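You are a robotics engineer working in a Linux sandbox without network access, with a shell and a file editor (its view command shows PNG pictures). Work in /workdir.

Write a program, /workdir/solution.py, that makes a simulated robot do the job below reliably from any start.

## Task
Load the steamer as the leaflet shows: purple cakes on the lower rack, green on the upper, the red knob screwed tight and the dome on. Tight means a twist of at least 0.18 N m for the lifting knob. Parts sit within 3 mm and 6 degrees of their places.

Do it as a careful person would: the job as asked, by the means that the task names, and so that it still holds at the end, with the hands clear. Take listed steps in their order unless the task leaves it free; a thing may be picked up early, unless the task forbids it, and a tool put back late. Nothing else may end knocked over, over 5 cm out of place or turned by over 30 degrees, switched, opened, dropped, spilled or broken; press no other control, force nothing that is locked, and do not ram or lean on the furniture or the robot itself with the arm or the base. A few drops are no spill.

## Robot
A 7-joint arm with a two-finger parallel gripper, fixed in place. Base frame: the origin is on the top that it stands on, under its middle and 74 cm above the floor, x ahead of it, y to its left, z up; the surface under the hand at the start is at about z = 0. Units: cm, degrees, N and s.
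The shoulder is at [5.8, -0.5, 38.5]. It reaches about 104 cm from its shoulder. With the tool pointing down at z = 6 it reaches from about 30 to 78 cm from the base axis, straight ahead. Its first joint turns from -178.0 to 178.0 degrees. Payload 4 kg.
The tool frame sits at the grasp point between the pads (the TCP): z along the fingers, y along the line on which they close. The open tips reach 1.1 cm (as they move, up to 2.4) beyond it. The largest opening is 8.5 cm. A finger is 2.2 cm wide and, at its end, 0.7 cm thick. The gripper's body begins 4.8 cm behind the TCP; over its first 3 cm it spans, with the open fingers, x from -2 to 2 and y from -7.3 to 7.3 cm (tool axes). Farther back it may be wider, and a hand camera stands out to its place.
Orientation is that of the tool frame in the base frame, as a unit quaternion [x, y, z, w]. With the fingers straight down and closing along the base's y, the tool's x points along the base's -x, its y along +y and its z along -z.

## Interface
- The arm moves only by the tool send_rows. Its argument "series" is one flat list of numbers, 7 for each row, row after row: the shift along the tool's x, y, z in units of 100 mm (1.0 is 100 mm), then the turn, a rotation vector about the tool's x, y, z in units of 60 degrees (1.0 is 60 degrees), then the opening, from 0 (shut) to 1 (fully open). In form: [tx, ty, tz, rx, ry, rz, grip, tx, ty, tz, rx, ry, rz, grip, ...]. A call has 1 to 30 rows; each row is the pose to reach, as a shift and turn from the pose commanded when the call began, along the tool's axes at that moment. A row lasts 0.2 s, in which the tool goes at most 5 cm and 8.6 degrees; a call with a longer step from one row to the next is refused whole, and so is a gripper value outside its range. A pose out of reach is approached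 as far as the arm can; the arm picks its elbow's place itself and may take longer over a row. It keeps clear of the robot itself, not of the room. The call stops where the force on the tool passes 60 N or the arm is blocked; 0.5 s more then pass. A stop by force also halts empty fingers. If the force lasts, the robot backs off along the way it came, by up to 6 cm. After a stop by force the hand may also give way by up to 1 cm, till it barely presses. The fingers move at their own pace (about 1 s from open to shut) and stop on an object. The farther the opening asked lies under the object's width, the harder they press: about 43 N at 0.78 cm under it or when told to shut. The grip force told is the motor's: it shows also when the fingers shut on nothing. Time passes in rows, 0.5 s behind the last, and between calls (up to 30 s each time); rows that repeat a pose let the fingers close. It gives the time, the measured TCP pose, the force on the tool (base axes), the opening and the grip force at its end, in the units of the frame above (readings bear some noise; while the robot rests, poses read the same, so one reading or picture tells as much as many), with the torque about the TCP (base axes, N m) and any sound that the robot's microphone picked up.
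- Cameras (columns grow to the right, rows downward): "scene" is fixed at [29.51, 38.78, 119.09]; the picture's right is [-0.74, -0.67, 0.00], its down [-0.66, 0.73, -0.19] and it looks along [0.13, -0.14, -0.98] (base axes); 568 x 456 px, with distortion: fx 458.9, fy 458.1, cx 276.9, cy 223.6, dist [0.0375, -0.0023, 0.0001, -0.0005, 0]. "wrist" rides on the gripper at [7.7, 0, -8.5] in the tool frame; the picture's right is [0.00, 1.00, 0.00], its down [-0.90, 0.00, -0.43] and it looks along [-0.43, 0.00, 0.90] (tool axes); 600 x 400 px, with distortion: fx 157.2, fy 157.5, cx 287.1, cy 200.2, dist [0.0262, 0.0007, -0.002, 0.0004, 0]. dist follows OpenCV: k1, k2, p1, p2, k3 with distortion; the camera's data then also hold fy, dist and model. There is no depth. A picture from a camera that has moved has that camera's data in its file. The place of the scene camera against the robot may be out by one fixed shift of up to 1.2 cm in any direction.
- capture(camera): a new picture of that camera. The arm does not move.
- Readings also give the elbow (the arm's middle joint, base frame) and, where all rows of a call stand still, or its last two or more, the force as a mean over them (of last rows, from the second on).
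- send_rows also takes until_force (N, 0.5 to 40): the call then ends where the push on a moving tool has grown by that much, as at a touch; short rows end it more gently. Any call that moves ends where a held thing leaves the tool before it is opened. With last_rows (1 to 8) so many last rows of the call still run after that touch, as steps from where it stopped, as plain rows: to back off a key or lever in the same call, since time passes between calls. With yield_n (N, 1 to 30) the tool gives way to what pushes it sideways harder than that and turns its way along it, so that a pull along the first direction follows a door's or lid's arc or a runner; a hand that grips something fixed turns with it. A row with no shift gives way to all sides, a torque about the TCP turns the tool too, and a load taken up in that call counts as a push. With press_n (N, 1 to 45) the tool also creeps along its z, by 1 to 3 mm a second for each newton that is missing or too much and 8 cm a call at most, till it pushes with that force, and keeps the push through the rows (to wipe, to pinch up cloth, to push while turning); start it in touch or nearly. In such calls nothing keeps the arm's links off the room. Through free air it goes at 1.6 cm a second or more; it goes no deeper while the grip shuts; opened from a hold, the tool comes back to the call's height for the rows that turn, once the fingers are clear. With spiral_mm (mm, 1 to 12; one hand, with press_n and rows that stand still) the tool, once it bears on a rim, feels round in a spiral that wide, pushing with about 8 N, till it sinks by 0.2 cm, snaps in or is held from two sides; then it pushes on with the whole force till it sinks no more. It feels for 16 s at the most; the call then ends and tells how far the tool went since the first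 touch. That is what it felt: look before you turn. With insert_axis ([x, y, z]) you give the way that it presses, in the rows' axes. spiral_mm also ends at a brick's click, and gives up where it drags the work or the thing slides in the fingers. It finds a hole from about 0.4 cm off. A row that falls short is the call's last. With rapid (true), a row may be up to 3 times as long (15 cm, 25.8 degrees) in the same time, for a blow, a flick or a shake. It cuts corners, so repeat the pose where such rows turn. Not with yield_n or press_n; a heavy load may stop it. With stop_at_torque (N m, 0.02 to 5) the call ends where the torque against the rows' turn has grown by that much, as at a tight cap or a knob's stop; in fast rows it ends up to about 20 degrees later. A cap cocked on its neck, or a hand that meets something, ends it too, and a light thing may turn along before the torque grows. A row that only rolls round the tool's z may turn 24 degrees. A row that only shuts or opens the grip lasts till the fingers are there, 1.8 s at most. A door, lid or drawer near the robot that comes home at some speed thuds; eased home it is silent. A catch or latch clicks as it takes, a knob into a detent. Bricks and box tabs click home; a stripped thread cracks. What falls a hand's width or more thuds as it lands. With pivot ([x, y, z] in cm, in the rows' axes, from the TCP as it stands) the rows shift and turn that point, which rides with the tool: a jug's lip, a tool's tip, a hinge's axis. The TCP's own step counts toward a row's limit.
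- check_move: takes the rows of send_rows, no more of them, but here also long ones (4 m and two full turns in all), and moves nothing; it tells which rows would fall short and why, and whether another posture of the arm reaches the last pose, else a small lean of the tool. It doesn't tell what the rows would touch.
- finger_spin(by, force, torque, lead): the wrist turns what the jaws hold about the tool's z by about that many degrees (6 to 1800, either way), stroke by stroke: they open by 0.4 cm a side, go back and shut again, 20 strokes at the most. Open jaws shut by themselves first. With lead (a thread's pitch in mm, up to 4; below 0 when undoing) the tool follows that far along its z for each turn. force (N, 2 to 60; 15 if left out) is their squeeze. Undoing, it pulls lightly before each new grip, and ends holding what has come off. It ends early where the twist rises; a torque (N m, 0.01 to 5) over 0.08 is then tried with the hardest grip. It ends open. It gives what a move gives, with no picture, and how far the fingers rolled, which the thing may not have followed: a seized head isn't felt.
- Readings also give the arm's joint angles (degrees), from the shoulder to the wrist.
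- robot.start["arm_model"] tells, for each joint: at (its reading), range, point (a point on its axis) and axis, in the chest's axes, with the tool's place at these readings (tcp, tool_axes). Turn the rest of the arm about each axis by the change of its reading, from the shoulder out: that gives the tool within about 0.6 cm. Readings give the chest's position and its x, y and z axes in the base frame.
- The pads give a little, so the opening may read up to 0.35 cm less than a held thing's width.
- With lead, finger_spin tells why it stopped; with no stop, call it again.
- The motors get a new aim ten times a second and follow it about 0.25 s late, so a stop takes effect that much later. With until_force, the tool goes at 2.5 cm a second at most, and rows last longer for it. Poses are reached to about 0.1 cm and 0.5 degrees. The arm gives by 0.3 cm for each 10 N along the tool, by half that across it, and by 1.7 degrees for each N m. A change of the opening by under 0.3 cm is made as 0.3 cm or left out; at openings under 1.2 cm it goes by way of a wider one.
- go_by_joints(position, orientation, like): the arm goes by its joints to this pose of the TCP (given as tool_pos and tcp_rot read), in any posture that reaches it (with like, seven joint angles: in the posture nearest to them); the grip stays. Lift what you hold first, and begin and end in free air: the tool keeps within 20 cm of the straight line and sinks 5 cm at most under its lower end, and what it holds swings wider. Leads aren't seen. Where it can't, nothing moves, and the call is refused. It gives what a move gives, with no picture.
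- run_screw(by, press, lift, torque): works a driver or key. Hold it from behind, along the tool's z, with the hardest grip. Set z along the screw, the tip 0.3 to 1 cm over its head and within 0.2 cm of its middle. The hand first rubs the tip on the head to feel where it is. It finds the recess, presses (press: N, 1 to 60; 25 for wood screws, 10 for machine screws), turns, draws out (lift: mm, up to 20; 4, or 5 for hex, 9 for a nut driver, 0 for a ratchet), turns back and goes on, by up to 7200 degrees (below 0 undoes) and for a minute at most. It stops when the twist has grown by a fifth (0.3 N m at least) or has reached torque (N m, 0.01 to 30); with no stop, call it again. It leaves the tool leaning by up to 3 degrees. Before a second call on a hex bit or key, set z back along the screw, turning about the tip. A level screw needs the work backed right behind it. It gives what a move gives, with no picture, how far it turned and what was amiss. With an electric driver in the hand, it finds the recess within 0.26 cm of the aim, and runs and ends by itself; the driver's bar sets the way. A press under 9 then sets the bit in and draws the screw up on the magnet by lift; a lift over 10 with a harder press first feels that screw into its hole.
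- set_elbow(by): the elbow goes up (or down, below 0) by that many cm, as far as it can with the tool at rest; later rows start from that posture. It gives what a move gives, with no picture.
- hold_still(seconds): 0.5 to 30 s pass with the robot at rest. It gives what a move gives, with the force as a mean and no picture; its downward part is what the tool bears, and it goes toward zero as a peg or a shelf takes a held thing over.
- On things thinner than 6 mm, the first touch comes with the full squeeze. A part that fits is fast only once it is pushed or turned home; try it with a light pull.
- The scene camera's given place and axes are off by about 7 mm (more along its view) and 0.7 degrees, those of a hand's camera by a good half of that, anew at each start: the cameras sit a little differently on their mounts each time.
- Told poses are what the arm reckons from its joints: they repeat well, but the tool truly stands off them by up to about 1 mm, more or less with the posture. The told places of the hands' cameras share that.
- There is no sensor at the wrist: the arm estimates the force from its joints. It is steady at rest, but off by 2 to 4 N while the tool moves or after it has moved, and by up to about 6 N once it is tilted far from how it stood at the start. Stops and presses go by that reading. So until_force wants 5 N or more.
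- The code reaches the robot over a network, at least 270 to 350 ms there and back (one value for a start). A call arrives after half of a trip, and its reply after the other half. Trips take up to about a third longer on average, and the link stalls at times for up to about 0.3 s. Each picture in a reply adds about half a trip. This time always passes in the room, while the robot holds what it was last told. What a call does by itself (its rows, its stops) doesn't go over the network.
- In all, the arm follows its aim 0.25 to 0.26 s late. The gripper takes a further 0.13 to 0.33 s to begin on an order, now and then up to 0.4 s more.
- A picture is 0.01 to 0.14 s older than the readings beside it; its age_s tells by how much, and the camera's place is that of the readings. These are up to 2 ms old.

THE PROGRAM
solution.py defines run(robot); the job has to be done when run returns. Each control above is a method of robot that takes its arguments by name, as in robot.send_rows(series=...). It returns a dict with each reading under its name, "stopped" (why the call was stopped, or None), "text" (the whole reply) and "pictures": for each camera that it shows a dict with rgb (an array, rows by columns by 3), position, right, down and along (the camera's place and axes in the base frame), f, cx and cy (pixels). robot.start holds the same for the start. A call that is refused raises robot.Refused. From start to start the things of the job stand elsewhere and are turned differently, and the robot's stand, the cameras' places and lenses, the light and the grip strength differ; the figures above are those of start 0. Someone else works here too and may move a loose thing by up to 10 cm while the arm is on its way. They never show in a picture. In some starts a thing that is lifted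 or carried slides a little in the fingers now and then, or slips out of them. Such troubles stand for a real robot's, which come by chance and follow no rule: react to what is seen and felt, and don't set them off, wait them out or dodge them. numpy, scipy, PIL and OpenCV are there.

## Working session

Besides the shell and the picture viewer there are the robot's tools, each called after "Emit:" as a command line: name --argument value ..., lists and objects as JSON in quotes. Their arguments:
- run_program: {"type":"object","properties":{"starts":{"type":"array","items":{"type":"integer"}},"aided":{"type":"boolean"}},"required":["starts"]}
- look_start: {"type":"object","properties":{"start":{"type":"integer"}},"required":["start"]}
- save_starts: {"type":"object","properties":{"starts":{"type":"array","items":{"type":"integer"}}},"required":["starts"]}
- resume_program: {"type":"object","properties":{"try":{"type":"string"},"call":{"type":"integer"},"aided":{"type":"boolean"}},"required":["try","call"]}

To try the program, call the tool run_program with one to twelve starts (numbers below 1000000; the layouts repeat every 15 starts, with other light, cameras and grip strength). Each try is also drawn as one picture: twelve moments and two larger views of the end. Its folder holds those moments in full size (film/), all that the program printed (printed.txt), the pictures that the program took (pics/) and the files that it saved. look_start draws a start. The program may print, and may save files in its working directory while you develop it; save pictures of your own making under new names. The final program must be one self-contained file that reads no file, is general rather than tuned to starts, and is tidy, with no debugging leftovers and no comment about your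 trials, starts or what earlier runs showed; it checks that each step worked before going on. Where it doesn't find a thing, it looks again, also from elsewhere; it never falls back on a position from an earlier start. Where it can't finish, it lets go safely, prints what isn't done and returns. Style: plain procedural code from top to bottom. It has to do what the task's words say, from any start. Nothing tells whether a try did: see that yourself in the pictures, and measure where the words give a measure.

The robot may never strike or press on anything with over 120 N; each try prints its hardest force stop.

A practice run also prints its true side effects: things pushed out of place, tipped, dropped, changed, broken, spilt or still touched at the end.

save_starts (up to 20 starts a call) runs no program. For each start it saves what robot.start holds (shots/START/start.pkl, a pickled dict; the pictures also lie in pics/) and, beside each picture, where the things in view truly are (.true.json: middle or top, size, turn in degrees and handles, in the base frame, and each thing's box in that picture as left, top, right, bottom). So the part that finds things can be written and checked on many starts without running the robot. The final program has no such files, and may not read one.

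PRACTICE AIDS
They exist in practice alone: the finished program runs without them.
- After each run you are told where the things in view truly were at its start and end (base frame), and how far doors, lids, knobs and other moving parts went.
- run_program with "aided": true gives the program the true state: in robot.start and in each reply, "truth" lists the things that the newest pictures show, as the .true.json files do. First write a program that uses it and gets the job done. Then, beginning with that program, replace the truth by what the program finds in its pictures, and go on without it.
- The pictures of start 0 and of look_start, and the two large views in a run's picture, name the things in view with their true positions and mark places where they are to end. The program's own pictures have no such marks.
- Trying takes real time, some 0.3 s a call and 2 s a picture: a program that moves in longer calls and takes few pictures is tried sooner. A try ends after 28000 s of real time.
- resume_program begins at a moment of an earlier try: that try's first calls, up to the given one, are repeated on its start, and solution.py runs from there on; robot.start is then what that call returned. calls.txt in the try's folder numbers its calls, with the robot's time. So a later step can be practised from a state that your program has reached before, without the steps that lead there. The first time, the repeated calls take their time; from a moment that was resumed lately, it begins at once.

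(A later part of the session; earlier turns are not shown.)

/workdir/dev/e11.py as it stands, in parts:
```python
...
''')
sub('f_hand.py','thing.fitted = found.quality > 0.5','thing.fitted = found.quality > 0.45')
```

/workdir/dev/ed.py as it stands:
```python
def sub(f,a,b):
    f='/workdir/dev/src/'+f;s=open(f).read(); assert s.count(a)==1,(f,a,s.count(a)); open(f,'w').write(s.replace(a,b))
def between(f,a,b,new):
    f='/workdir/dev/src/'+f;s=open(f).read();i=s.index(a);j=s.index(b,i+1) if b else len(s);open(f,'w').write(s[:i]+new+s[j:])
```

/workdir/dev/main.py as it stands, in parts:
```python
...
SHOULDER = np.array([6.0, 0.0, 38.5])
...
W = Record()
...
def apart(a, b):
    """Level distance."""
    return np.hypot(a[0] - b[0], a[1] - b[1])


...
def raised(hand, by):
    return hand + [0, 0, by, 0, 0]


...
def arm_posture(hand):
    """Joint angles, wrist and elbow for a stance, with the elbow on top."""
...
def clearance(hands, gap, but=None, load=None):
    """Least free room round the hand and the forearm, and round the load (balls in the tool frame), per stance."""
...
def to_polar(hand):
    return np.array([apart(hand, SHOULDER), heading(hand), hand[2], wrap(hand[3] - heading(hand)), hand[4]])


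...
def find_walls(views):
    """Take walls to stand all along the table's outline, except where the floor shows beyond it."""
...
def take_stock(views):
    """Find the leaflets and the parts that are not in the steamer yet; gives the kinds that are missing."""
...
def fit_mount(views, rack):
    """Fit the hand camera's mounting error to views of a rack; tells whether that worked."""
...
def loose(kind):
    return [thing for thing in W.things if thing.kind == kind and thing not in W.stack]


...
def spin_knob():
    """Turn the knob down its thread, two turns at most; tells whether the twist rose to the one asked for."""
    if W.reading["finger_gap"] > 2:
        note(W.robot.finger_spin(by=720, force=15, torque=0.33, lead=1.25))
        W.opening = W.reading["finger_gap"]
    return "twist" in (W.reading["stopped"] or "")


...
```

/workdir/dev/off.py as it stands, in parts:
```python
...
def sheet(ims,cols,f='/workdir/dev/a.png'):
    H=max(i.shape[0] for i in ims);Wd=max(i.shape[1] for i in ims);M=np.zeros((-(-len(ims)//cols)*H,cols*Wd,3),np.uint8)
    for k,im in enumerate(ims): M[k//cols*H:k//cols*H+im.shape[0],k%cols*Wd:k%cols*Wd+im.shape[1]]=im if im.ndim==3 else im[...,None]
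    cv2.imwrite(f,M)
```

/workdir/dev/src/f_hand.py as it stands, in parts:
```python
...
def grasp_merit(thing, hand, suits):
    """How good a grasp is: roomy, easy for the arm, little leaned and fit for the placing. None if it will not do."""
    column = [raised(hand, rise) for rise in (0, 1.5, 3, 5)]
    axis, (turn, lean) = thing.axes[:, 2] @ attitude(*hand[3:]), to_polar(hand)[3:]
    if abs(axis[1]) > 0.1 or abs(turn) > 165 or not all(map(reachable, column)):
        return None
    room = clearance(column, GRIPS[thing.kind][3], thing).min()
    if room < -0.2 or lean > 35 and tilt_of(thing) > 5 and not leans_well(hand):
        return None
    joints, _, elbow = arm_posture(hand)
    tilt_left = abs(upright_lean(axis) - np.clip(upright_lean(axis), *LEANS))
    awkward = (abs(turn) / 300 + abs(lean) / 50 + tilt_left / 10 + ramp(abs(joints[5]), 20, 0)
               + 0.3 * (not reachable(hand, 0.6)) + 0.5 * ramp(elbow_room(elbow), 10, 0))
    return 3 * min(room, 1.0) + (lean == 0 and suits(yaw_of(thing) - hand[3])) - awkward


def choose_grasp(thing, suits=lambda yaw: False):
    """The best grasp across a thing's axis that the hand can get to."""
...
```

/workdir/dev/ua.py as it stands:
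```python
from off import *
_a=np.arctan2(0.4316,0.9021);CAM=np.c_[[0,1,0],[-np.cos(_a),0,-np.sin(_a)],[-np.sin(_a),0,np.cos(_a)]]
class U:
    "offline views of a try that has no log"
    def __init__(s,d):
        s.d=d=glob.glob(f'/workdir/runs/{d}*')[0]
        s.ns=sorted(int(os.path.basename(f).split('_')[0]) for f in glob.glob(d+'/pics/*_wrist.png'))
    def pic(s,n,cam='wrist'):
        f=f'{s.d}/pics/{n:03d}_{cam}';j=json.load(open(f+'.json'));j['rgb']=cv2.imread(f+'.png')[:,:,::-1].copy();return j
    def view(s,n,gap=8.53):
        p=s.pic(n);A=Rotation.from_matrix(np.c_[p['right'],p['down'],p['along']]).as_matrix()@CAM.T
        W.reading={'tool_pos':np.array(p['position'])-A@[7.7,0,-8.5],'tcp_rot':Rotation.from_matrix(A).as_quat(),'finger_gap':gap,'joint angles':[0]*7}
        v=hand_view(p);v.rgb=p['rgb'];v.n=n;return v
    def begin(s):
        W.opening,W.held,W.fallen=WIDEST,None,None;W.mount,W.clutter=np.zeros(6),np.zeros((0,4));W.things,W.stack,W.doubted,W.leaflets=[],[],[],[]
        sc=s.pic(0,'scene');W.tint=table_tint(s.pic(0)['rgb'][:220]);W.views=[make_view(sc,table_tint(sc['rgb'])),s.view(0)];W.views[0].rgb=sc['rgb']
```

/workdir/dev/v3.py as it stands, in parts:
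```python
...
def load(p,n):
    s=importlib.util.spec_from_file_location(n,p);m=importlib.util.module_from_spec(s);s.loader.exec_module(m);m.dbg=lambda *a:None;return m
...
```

```bash
cd /workdir; ls runs | awk -F'start' '{ if ($2%15==5) print $0 }'; ls runs/036_start200 | head; ls runs/035_start185 | head -20; grep -rn -i "leaflet\|card" runs/036_start200/*.txt runs/035_start185/*.txt | head; python3 - <<'F'
import json,glob
for f in glob.glob('/workdir/shots/110/pics/*.true.json'):
    j=json.load(open(f)); j=j if isinstance(j,list) else j.get('things',j)
    print(f,sorted({t['name'] for t in j}))
    for t in j:
        if max(t.get('size',[0]))>25: print(t)
F
```

```text
012_start5
017_start5
018_start5
021_start20
023_start35
027_start35
028_start35
029_start35
035_start185
036_start200
037_start215
calls.txt
film
film.png
pics
printed.txt
solution.py
calls.txt
film
film.png
log.pkl
pics
printed.txt
solution.py
states.pkl
trace.txt
/workdir/shots/110/pics/000_wrist.true.json ['glass dome', 'green cake cup', 'lifting knob', 'purple cake cup', 'spacer tube', 'steaming rack']
/workdir/shots/110/pics/000_scene.true.json ['glass dome', 'green cake cup', 'lifting knob', 'purple cake cup', 'spacer tube', 'steaming rack']
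```

```bash
cd /workdir/dev; cat > w3.py <<'F'
from ua import *
main.dbg=lambda *a:None
for d in ('036_start200','035_start185','029_start35','021_start20'):
    u=U(d);u.begin()
    H=[(n,u.view(n).hand) for n in u.ns[1:]]
    print(d,[(n,*np.round(h,1).tolist(),round(to_polar(h)[3],1)) for n,h in H if h[4]>40 and h[2]<15 and h[0]>60])
F
python3 w3.py; cd ..; grep -n -i "leaf" -r runs/035_start185/trace.txt | head; python3 - <<'F'
import pickle
L=pickle.load(open('/workdir/runs/035_start185/log.pkl','rb'))
names={}
for n,p in L['pics'].items():
    t=p['truth']; t=[] if t is None else (t['things'] if isinstance(t,dict) else t)
    for x in t:
        if max(x.get('size',[0]))>25: print(n,x)
F
```

```text
036_start200 [(463, 101.1, 14.7, 7.7, 3.4, 55.2, np.float64(-5.4)), (477, 66.7, 20.6, 7.1, -21.9, 55.0, np.float64(-40.6))]
035_start185 [(451, 100.9, 14.3, 7.8, 0.7, 55.1, np.float64(-7.9)), (491, 100.8, 14.3, 7.8, 0.8, 55.0, np.float64(-7.8)), (504, 66.6, 20.6, 7.2, -22.0, 54.7, np.float64(-40.8))]
029_start35 []
021_start20 [(432, 101.2, 14.0, 7.7, 3.2, 55.2, np.float64(-5.2)), (444, 66.6, 20.8, 7.3, -21.5, 54.6, np.float64(-40.5))]
```

```bash
cd /workdir/dev; cat > w4.py <<'F'
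from ua import *
main.dbg=lambda *a:None
ims=[]
for d,n in (('036_start200',463),('035_start185',451),('035_start185',491)):
    u=U(d);ims.append(u.pic(n)['rgb'][:,:,::-1])
for d in ('036_start200','035_start185','021_start20'):
    f=sorted(glob.glob(f'/workdir/runs/{d}/film/*'));print(f[:3],len(f))
sheet(ims,3)
F
python3 w4.py; cat ../runs/035_start185/printed.txt | head -20; sed -n 455,475p ../runs/036_start200/calls.txt | cut -c1-200; ls ../runs/036_start200/film
```

```text
['/workdir/runs/036_start200/film/00_0s.png', '/workdir/runs/036_start200/film/01_37s.png', '/workdir/runs/036_start200/film/02_77s.png'] 12
['/workdir/runs/035_start185/film/00_0s.png', '/workdir/runs/035_start185/film/01_35s.png', '/workdir/runs/035_start185/film/02_73s.png'] 12
['/workdir/runs/021_start20/film/00_0s.png', '/workdir/runs/021_start20/film/01_37s.png', '/workdir/runs/021_start20/film/02_75s.png'] 12
Trouble: a move was cut short.
Trouble: a move was cut short.
The steamer is loaded.
455 839.6 s send_rows
456 840.7 s send_rows
457 841.0 s capture
458 842.4 s send_rows
459 844.5 s send_rows
460 845.9 s send_rows
461 847.5 s send_rows
462 849.4 s send_rows
463 849.8 s capture
464 851.6 s send_rows
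465 854.0 s send_rows
466 855.6 s send_rows
467 856.0 s capture
468 857.5 s send_rows
469 859.7 s send_rows
470 861.9 s send_rows
471 863.9 s send_rows
472 866.0 s send_rows
473 868.6 s send_rows
474 869.0 s capture
475 871.1 s send_rows
00_0s.png
01_37s.png
02_77s.png
03_131s.png
04_186s.png
05_263s.png
06_364s.png
07_502s.png
08_656s.png
09_817s.png
10_1017s.png
11_1150s.png
```

View /workdir/runs/036_start200/film.png

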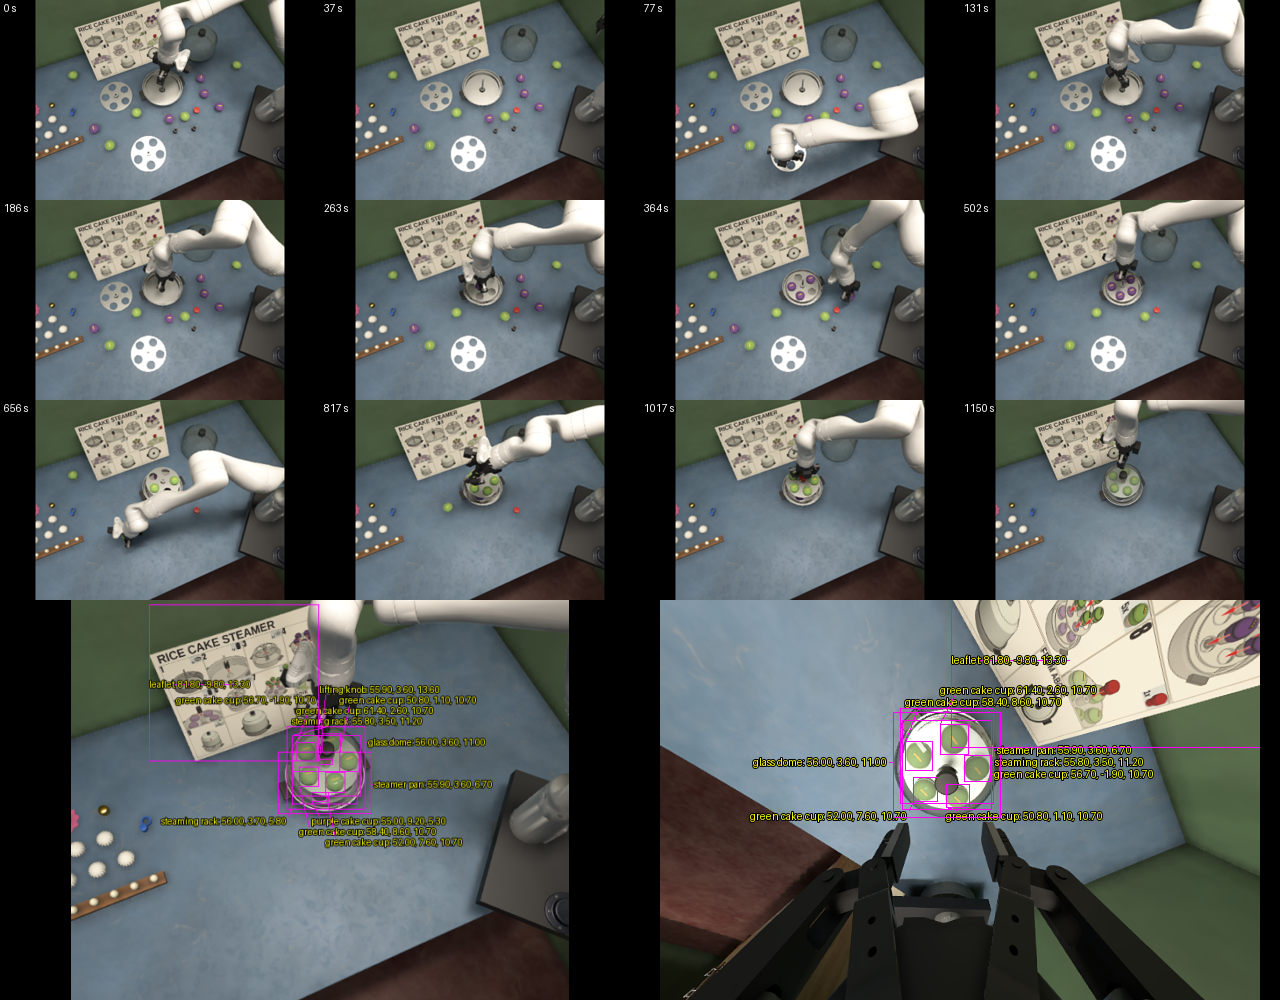

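```bash
cd /workdir; grep -n "TROUBLE" runs/035_start185/trace.txt; awk '{print NR": "$0}' runs/035_start185/trace.txt | grep -n -B14 -A6 "TROUBLE" | cut -c1-230 | head -90; cat dev/dbg.py
```

```text
540:TROUBLE a move was cut short
586:TROUBLE a move was cut short
526-526: seated [-0.03 -0.   -0.01] 2.229371783247643 0.7267441860465116
527-527: shown 1.0
528-528: STEP 394 load_cake green cake 4
529-529: 395 persist>persist>load_cake>take>pick>set_fingers 1  t700 [49.71 -0.82 17.64 35.64 -0.25] [-10  36 -13 106  12  40  26] F [-0.2, 0.3, -1.6] 6.01 0.0 
530-530: 396 persist>persist>load_cake>take>pick>travel>follow>sweep 5  t702 [60.17  0.81 17.65 28.85 10.88] [-12  41 -14  95   7  35  25] F [0.4, 1.1, -1.7] 5.96 0.1 
531-531: 397 persist>persist>load_cake>take>pick>travel>follow>sweep 5  t704 [70.6   3.09 17.64 21.63 21.52] [ -9  48 -14  85   4  29  20] F [0.5, 0.4, -1.5] 5.96 0.0 
532-532: 398 persist>persist>load_cake>take>pick>travel>follow>sweep 5  t706 [80.81  6.28 17.75 14.91 33.08] [ -4  55 -11  74   2  19  14] F [-0.5, 0.2, -2.3] 6.01 0.0 
533-533: 399 persist>persist>load_cake>take>pick>travel>follow>sweep 5  t708 [90.92  9.85 17.64  7.81 44.14] [ 5 64 -2 60 -1 13  4] F [-1.0, 0.7, -2.3] 5.96 0.1 
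534-534: 400 persist>persist>load_cake>take>pick>travel>follow>sweep 5  t710 [100.88  14.44  17.67   1.28  54.92] [ 15  80  18  31  -6  17 -15] F [-2.1, 2.4, -3.3] 5.96 0.1 
535-535: 401 persist>persist>load_cake>take>pick>travel>follow>sweep 4  t712 [100.88  14.33   7.89   0.82  55.13] [ 15  91  23  24  -6  13 -21] F [-1.7, 2.3, -1.4] 5.96 0.0 
536-536: 402 persist>persist>load_cake>take>pick>look capture
537-537: measure green cake [102.05  14.37   0.  ] [102.57  14.66   0.  ] 0.9541984732824428
538-538: 403 persist>persist>load_cake>take>pick>travel>follow>sweep 2  t714 [101.37  14.6    7.73   0.98  55.03] [ 14  92  22  19  -6  16 -20] F [-3.4, 1.5, -4.6] 5.96 0.0 
539-539: 404 persist>persist>load_cake>take>pick>grip>shift 1  t715 [101.77  14.76   6.71   1.12  55.43] [ 14  96  24  12  -6  18 -23] F [-0.9, 1.0, -1.9] 6.01 0.1 
540:540: TROUBLE a move was cut short
541-541: 405 persist>persist>clear_hand>set_fingers 1  t716 [101.51  14.61   5.93   0.97  54.92] [ 14  96  24  12  -6  19 -23] F [-2.7, 1.3, -3.3] 7.08 0.0 
542-542: 406 persist>persist>clear_hand>shift 13 {'until_force': 12} t722 [101.51  14.62  18.03   0.98  55.03] [ 15  81  18  27  -6  19 -16] F [-3.1, 0.4, -3.9] 7.08 0.2 
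543-543: 407 persist>persist>set_fingers 1  t723 [101.52  14.62  18.05   0.98  55.03] [ 15  81  18  27  -6  19 -16] F [-3.2, 0.5, -4.1] 8.53 0.0 
544-544: 408 persist>persist>search_table>survey>travel>follow>sweep 3  t725 [101.57  14.58  24.58   0.97  54.77] [ 15  76  18  26  -6  25 -14] F [-2.7, 2.1, -3.5] 8.53 0.1 
545-545: 409 persist>persist>search_table>survey>travel>follow>sweep 3  t726 [101.42  14.58  30.87   0.97  55.18] [ 14  72  17  23  -6  31 -13] F [-2.4, 1.5, -4.4] 8.53 0.0 
546-546: 410 persist>persist>search_table>survey>travel>follow>sweep 16  t730 [59.51 36.51 31.16 30.45 22.78] [37 35  3 80 -1 42 -3] F [1.1, 0.4, -0.5] 8.53 0.0 
--
572-572: 436 persist>persist>load_cake>take>pick>set_fingers 1  t776 [35.06 50.37 31.33 59.85 20.33] [55 29 -7 90  6 41 -5] F [1.9, -1.4, -1.4] 6.05 0.1 
573-573: 437 persist>persist>load_cake>take>pick>travel>follow>sweep 28  t783 [100.91  14.4   31.23   1.23  54.77] [ 14  71  12  25   0  30 -14] F [-2.6, 1.6, -3.4] 6.05 0.0 
574-574: 438 persist>persist>load_cake>take>pick>travel>follow>sweep 5  t784 [100.89  14.32  19.6    0.82  55.03] [ 15  78  15  31   0  18 -18] F [-2.6, 0.2, -3.3] 6.05 0.1 
575-575: 439 persist>persist>load_cake>take>pick>travel>follow>sweep 5  t786 [100.87  14.27   7.92   0.77  55.03] [ 15  90  19  24   0  13 -23] F [-2.7, 0.9, -3.4] 6.05 0.0 
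576-576: 440 persist>persist>load_cake>take>pick>look capture
577-577: measure green cake [102.01  14.34   0.  ] [102.53  14.68   0.  ] 0.9541984732824428
578-578: 441 persist>persist>load_cake>take>pick>travel>follow>sweep 2  t788 [101.34  14.66   7.81   1.33  55.03] [ 14  92  18  19  -1  16 -22] F [-2.2, 0.8, -4.0] 6.05 0.1 
579-579: 442 persist>persist>load_cake>take>pick>grip>shift 1  t790 [101.62  14.73   6.48   0.98  55.44] [ 14  96  20  14   0  17 -25] F [-2.2, 1.9, -1.3] 6.05 0.1 
580-580: 443 persist>persist>load_cake>take>pick>grip>shift 8 {'until_force': 10} t792 [100.97  14.63   2.32   0.92  54.67] [ 12 103  22   4   0  22 -27] F [-2.2, 1.8, -4.6] 6.05 0.1 
581-581: 444 persist>persist>load_cake>take>pick>grip>set_fingers 1  t794 [100.98  14.59   2.3    0.92  54.67] [ 12 103  22   4   0  21 -27] F [-2.2, 1.7, -4.3] 4.64 22.9 
582-582: 445 persist>persist>load_cake>take>pick>shift 6  t796 [101.08  14.68   7.19   0.82  54.61] [ 14  92  20  19   0  16 -24] F [-2.2, 2.4, -4.4] 4.64 22.8 
583-583: 446 persist>persist>load_cake>take>set_down>travel>follow>sweep 5  t798 [92.5  17.2   7.44 -4.92 54.31] [ 31  82  35  55  -6   0 -38] F [-3.0, 1.5, -3.6] 4.64 23.4 
584-584: 447 persist>persist>load_cake>take>set_down>travel>follow>sweep>raise_elbow set_elbow {'by': 20} t803 [91.27 16.2   5.56 -6.03 51.09] [  24   80   18   54   76    9 -106] F [-2.5, 2.3, -4.2] 4.64 22.8 ['out of reach, appr
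585-585: 448 persist>persist>load_cake>take>set_down>travel>follow>sweep 5  t805 [84.75 19.88  8.68 -9.23 57.84] [  25   72    1   73  122   32 -148] F [-4.2, 1.0, -4.9] 4.64 23.2 
586:586: TROUBLE a move was cut short
587-587: 449 persist>persist>clear_hand>shift 10 {'until_force': 12} t809 [84.83 19.86 18.01 -9.13 57.94] [  26   62    4   76  110   27 -135] F [-3.5, 1.9, -3.7] 4.64 22.9 
588-588: 450 persist>persist>clear_hand>set_down>travel>follow>sweep 9  t812 [ 66.53  20.62  18.04 -22.35  54.85] [  39   53    0  100   96   46 -145] F [-3.2, 1.1, -3.5] 4.64 22.8 
589-589: 451 persist>persist>clear_hand>set_down>travel>follow>sweep 6  t814 [ 66.54  20.61   7.29 -21.91  54.64] [  40   66    1   97  106   47 -161] F [-3.1, 1.8, -4.0] 4.64 23.3 
590-590: 452 persist>persist>clear_hand>set_down>check_grip>look capture
591-591:      TRUTH held green cake cup [ 0.65 -0.01  1.59] tilt 0 yaw -74
592-592: grip green cake [-0.98  0.    2.6 ] [ 0.14  0.   -0.06] 1.1550531985992003 -0.742611642689667 0.8345323741007195


# ---- development logging
import pickle as _pk, time as _tm, traceback as _tb
np.set_printoptions(precision=2, suppress=True, linewidth=170)
_run = run
_log = open('trace.txt', 'w')
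def dbg(*a): print(*a, file=_log, flush=True)
class _Spy:
    def __init__(s, r): s.r = r; s.start = r.start; s.Refused = r.Refused; s.n = 0; s.pics = {}
    def __getattr__(s, name):
        def f(**kw):
            s.n += 1
            who = '>'.join(fr.name for fr in _tb.extract_stack()[:-1] if 'solution' in fr.filename and fr.name not in ('run', '<module>'))
            try: r = getattr(s.r, name)(**kw)
            except s.r.Refused as e:
                dbg(s.n, who, name, 'REFUSED', e, kw); raise
            if name == 'capture':
                s.pics[s.n] = dict(pic={k: v for k, v in r['pictures'][kw['camera']].items() if k != 'rgb'}, reading={k: v for k, v in W.reading.items() if k not in ('pictures', 'truth')}, mount=W.mount.copy(), truth=r.get('truth'), who=who, tint=W.tint)
                dbg(s.n, who, 'capture')
                if W.held and r.get('truth'):
                    T = r['truth']['things'] if isinstance(r['truth'], dict) else r['truth']; p, R = tool_pose()
                    t = min(T, key=lambda t: np.linalg.norm(np.array(t['centre']) - p))
                    dbg('     TRUTH held', t['name'], (np.array(t['centre']) - p) @ R, 'tilt', t['tilt'], 'yaw', round(wrap(t['yaw'] - hand_now()[3])))
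            elif name == 'check_move': dbg(s.n, who, 'check', r['text'][:200].replace('\n', '|'))
            else:
                old = W.reading; W.reading = r; h = hand_now(); W.reading = old
                extra = [l[:110] for l in r['text'].split('\n') if l.split(':')[0] not in ('clock', 'tool_pos', 'tcp_rot', 'contact_force', 'torque', 'finger_gap', 'grip_force', 'joint angles', 'elbow', 'chest position', 'chest axes', "joints allow a turn about the tool's z of", 'mean force', 'truth')]
                dbg(s.n, who, name if name != 'send_rows' else len(kw['series']) // 7, {k: round(v, 2) for k, v in kw.items() if isinstance(v, (int, float))} or '', 't%.0f' % r['clock'], h, np.round(r['joint angles']).astype(int), 'F', r['contact_force'], r['finger_gap'], r['grip_force'], extra or '')
            return r
        return f
def run(robot):
    spy = _Spy(robot); t = _tm.process_time()
    try: _run(spy)
    finally:
        _pk.dump(dict(pics=spy.pics, start={k: v for k, v in robot.start.items()}), open('log.pkl', 'wb')); dbg('cpu', _tm.process_time() - t)
_states = {}
_persist = persist
def persist(step, *details):
    _states[W.robot.n] = _pk.dumps(_plain({k: v for k, v in vars(W).items() if k not in ('robot', 'reading', 'views')}))
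    dbg('STEP', W.robot.n, step.__name__, *details)
    _pk.dump(_states, open('states.pkl', 'wb'))
    return _persist(step, *details)
def _plain(d):
    ids = {}
    def go(x):
        if isinstance(x, Record):
            if id(x) not in ids: ids[id(x)] = {'__rec__': 1, **{k: go(v) for k, v in vars(x).items()}}
            return ids[id(x)]
        return [go(y) for y in x] if isinstance(x, list) else x
    return {k: go(v) for k, v in d.items()}
def _restore(blob):
    ids = {}
    def go(x):
        if isinstance(x, dict) and '__rec__' in x:
            if id(x) not in ids: ids[id(x)] = Record(**{k: go(v) for k, v in x.items() if k != '__rec__'})
            return ids[id(x)]
        return [go(y) for y in x] if isinstance(x, list) else x
    vars(W).update({k: go(v) for k, v in _pk.loads(blob).items()})
```

```bash
cd /workdir/dev; cp -r src src_037; python3 - <<'F'
from ed import *
sub('f_hand.py','''    """How good a grasp is: roomy, easy for the arm, little leaned and fit for the placing. None if it will not do."""''',
'''    """How good a grasp is: roomy, easy for the arm, little leaned and fit for the placing. None if it will not do.

    A grasp that uses up the safety margin round a neighbour is the last resort.
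    """''')
sub('f_hand.py','if room < -0.2 or lean > 35','if room < -0.7 or lean > 35')
sub('f_hand.py','return 3 * min(room, 1.0) + (lean == 0','return 3 * min(room, 1.0) - 10 * (room < -0.2) + (lean == 0')
F
cat > w5.py <<'F'
from ua import *
main.dbg=lambda *a:None
u=U('037_start215');u.begin();H=[(n,u.view(n).hand) for n in u.ns[1:70]]
k=[i for i,(n,h) in enumerate(H) if h[2]<25][0];V=[u.view(n) for n,h in H[:k]];find_walls(W.views+V)
take_stock(V);C=[u.view(n) for n,h in H[k:k+7]];fit_mount(C,min(loose('rack'),key=lambda r:apart(r.place,C[3].hand)));take_stock(V)
cake=max(loose('green cake'),key=lambda t:t.place[0]);W.opening=6.0
W.things=[t for t in W.things if t is cake or t.kind in('pan','dome')]
u.view(C[3].n,6.0)
for p in (cake.place,[102.4,14.7,0],[102.7,14.6,0],[103.0,14.6,0],[102.5,14.2,0],[102.5,15.2,0]):
    cake.place=np.array(p,float)
    try:
        h=choose_grasp(cake);print(cake.place,h,to_polar(h)[3].round(1),clearance([raised(h,r) for r in (0,1.5,3,5)],6,cake),np.linalg.norm(arm_posture(h)[1]-SHOULDER).round(2),arm_posture(h)[0])
    except Trouble as e: print(p,e)
F
python3 w5.py
```

```text
[102.16  14.88   0.  ] [101.01  14.8    2.85   3.8   55.  ] -5.1 [-0.39 -0.39 -0.39 -0.39] 73.16 [ 10.66  99.33   0.    11.29  21.36  15.6  -24.59]
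[102.4  14.7   0. ] [101.19  14.73   2.75  -1.33  60.  ] -10.1 [-0.5  -0.5  -0.5  -0.49] 72.97 [ 12.65 100.11   0.    14.09  61.95  13.71 -68.35]
[102.7  14.6   0. ] [101.43  14.69   2.64  -3.91  65.  ] -12.7 [-0.48 -0.48 -0.48 -0.47] 73.1 [ 13.83 102.94   0.    12.21  86.74  16.06 -94.31]
[103.   14.6   0. ] [101.79  14.52   2.75   3.56  60.  ] -5.1 [-0.28 -0.28 -0.28 -0.28] 73.09 [ 10.55 100.84   0.    12.33  40.94   9.26 -44.07]
[102.5, 14.2, 0] there is no room to grip the green cake
[102.5  15.2   0. ] [101.29  15.22   2.75  -1.05  60.  ] -10.1 [-0.09 -0.09 -0.09 -0.03] 73.13 [ 12.92 101.09   0.    11.71  57.1   14.42 -63.35]
```

```bash
cd /workdir/dev; cat > w6.py <<'F'
from ua import *
main.dbg=lambda *a:None
ims=[]
for s in (212,213,214,216,217,218,219,220,221,222,223):
    u=U(f'037_start{s}');u.begin()
    calls=[l.split() for l in open(u.d+'/calls.txt')]
    spin=max(int(c[0]) for c in calls if c and c[-1]=='finger_spin')
    knob=min(n for n in u.ns if n>spin)
    # the picture with most purple near the middle, taken from the inspecting height
    best=None
    for n in u.ns:
        if n>knob or n<120: continue
        p=u.pic(n);pos=np.array(p['position'])
        ref=np.array(u.pic(knob)['position'])
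        if np.linalg.norm(pos[:2]-ref[:2])<5 and abs(pos[2]-ref[2])<1:
            r=p['rgb'][40:240,190:400].astype(int);sc=((r[...,0]>r[...,1]+25)&(r[...,2]>r[...,1]+25)).sum()
            if best is None or sc>best[0]: best=(sc,n)
    for n in (best[1],knob):
        im=u.pic(n)['rgb'][20:240,180:400,::-1].copy();cv2.putText(im,f'{s}/{n}',(2,14),0,0.5,(0,255,255),1);ims.append(im)
sheet(ims,6)
F
python3 w6.py
```

```text
(no output)
```

View /workdir/dev/a.png

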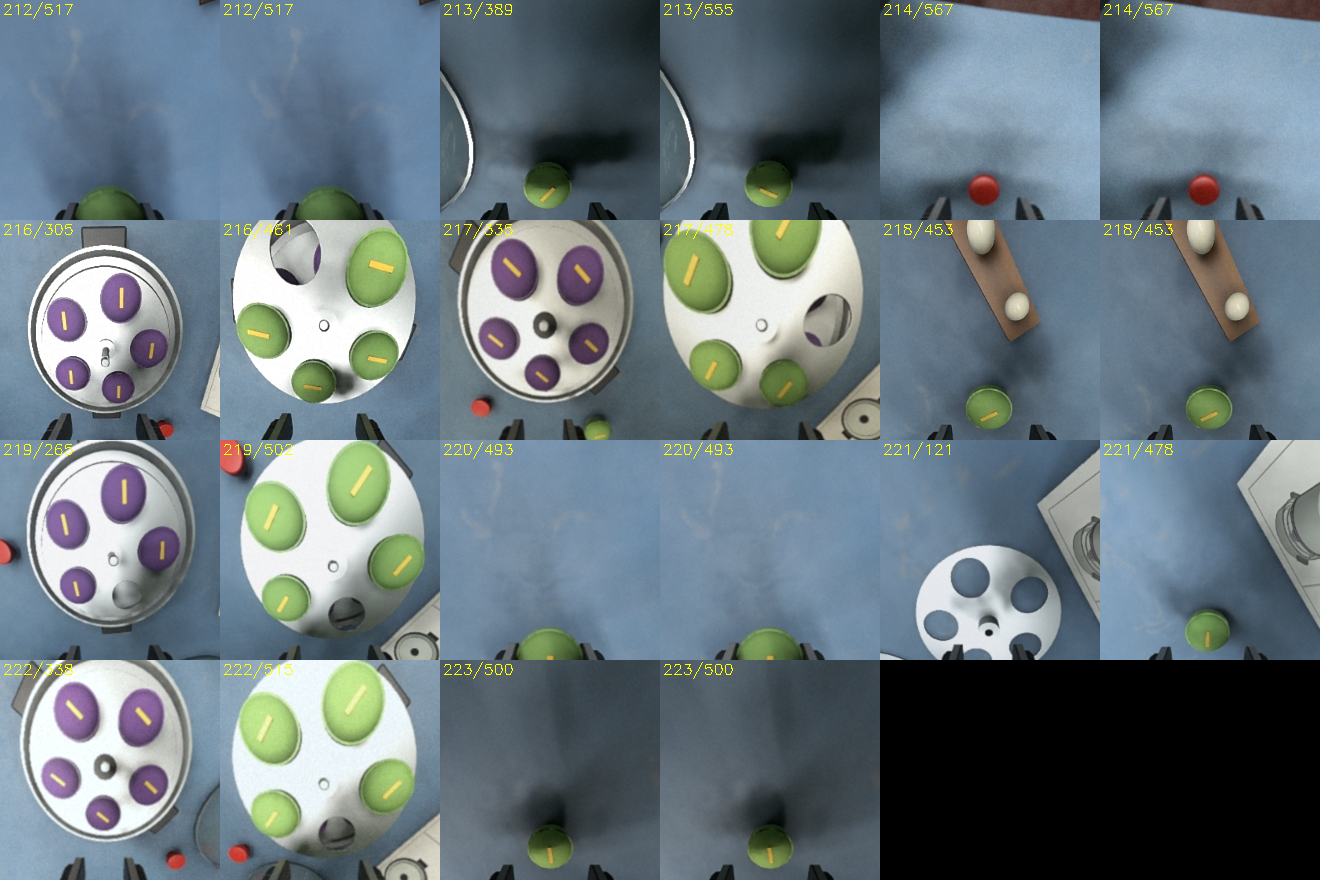

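```bash
cd /workdir/dev; cat > w6.py <<'F'
from ua import *
main.dbg=lambda *a:None
ims=[]
for d in sorted(glob.glob(f'/workdir/runs/{sys.argv[1]}_start*')):
    u=U(os.path.basename(d));s=d.split('start')[-1]
    calls=[l.split() for l in open(u.d+'/calls.txt') if l[0].isdigit()]
    caps=[int(c[0]) for c in calls if c[-1]=='capture'];assert len(caps)==len(u.ns)-1
    spins=[int(c[0]) for c in calls if c[-1]=='finger_spin']
    if not spins: continue
    knob=[n for c,n in zip(caps,u.ns[1:]) if c>spins[-1]][0];ref=np.array(u.pic(knob)['position']);best=None
    for n in u.ns:
        p=u.pic(n);pos=np.array(p['position'])
        if n<knob and np.linalg.norm(pos[:2]-ref[:2])<5 and abs(pos[2]-ref[2])<1:
            r=cv2.blur(p['rgb'],(3,3))[40:240,190:400].astype(int);m=((r[...,0]>r[...,1]+10)&(r[...,2]>r[...,1]+15)).astype(np.uint8)
            k=(cv2.connectedComponentsWithStats(m)[2][1:,4]>250).sum()
            if best is None or k>best[0]: best=(k,n)
    for n in (best[1],knob):
        im=u.pic(n)['rgb'][10:230,180:400,::-1].copy();cv2.putText(im,f'{s}/{n}',(2,14),0,0.5,(0,255,255),1);ims.append(im)
sheet(ims,6)
F
python3 w6.py 037
```

```text
(no output)
```

View /workdir/dev/a.png

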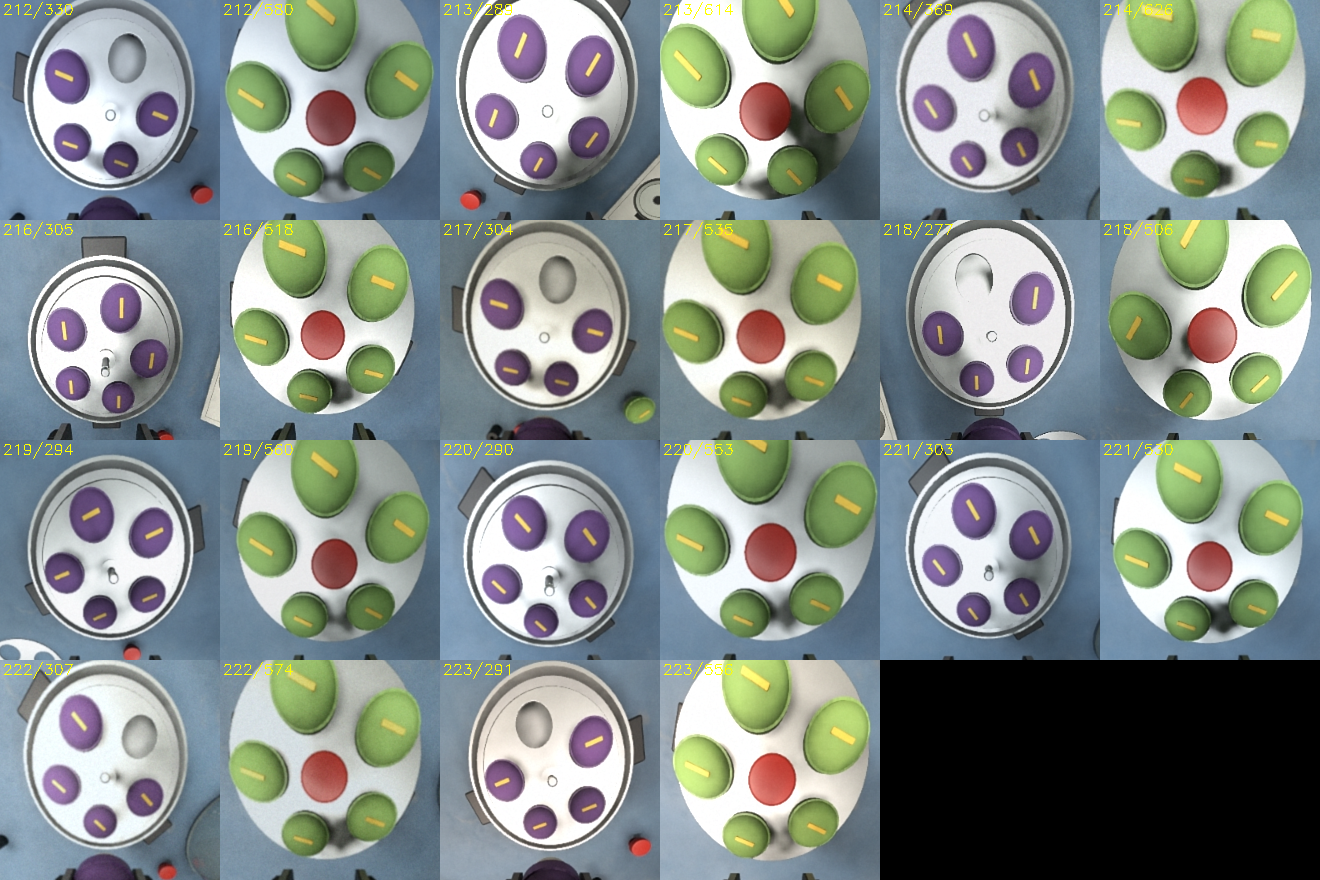

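```bash
cd /workdir/dev; sed -i 's/k>best\[0\]/min(k,5)>=best[0]/; s/best=(k,n)/best=(min(k,5),n)/' w6.py; ./mk.sh clean; diff ../solution.py ../runs/037_start212/solution.py; awk 'length>120' ../solution.py | wc -l
```

```text
1731 solution.py
undefined set() unused set()
choose_grasp {'yaw'}
take {'yaw'}
1005,1008c1005
<     """How good a grasp is: roomy, easy for the arm, little leaned and fit for the placing. None if it will not do.
< 
<     A grasp that uses up the safety margin round a neighbour is the last resort.
<     """
---
>     """How good a grasp is: roomy, easy for the arm, little leaned and fit for the placing. None if it will not do."""
1014c1011
<     if room < -0.7 or lean > 35 and tilt_of(thing) > 5 and not leans_well(hand):
---
>     if room < -0.2 or lean > 35 and tilt_of(thing) > 5 and not leans_well(hand):
1020c1017
<     return 3 * min(room, 1.0) - 10 * (room < -0.2) + (lean == 0 and suits(yaw_of(thing) - hand[3])) - awkward
---
>     return 3 * min(room, 1.0) + (lean == 0 and suits(yaw_of(thing) - hand[3])) - awkward
0
```

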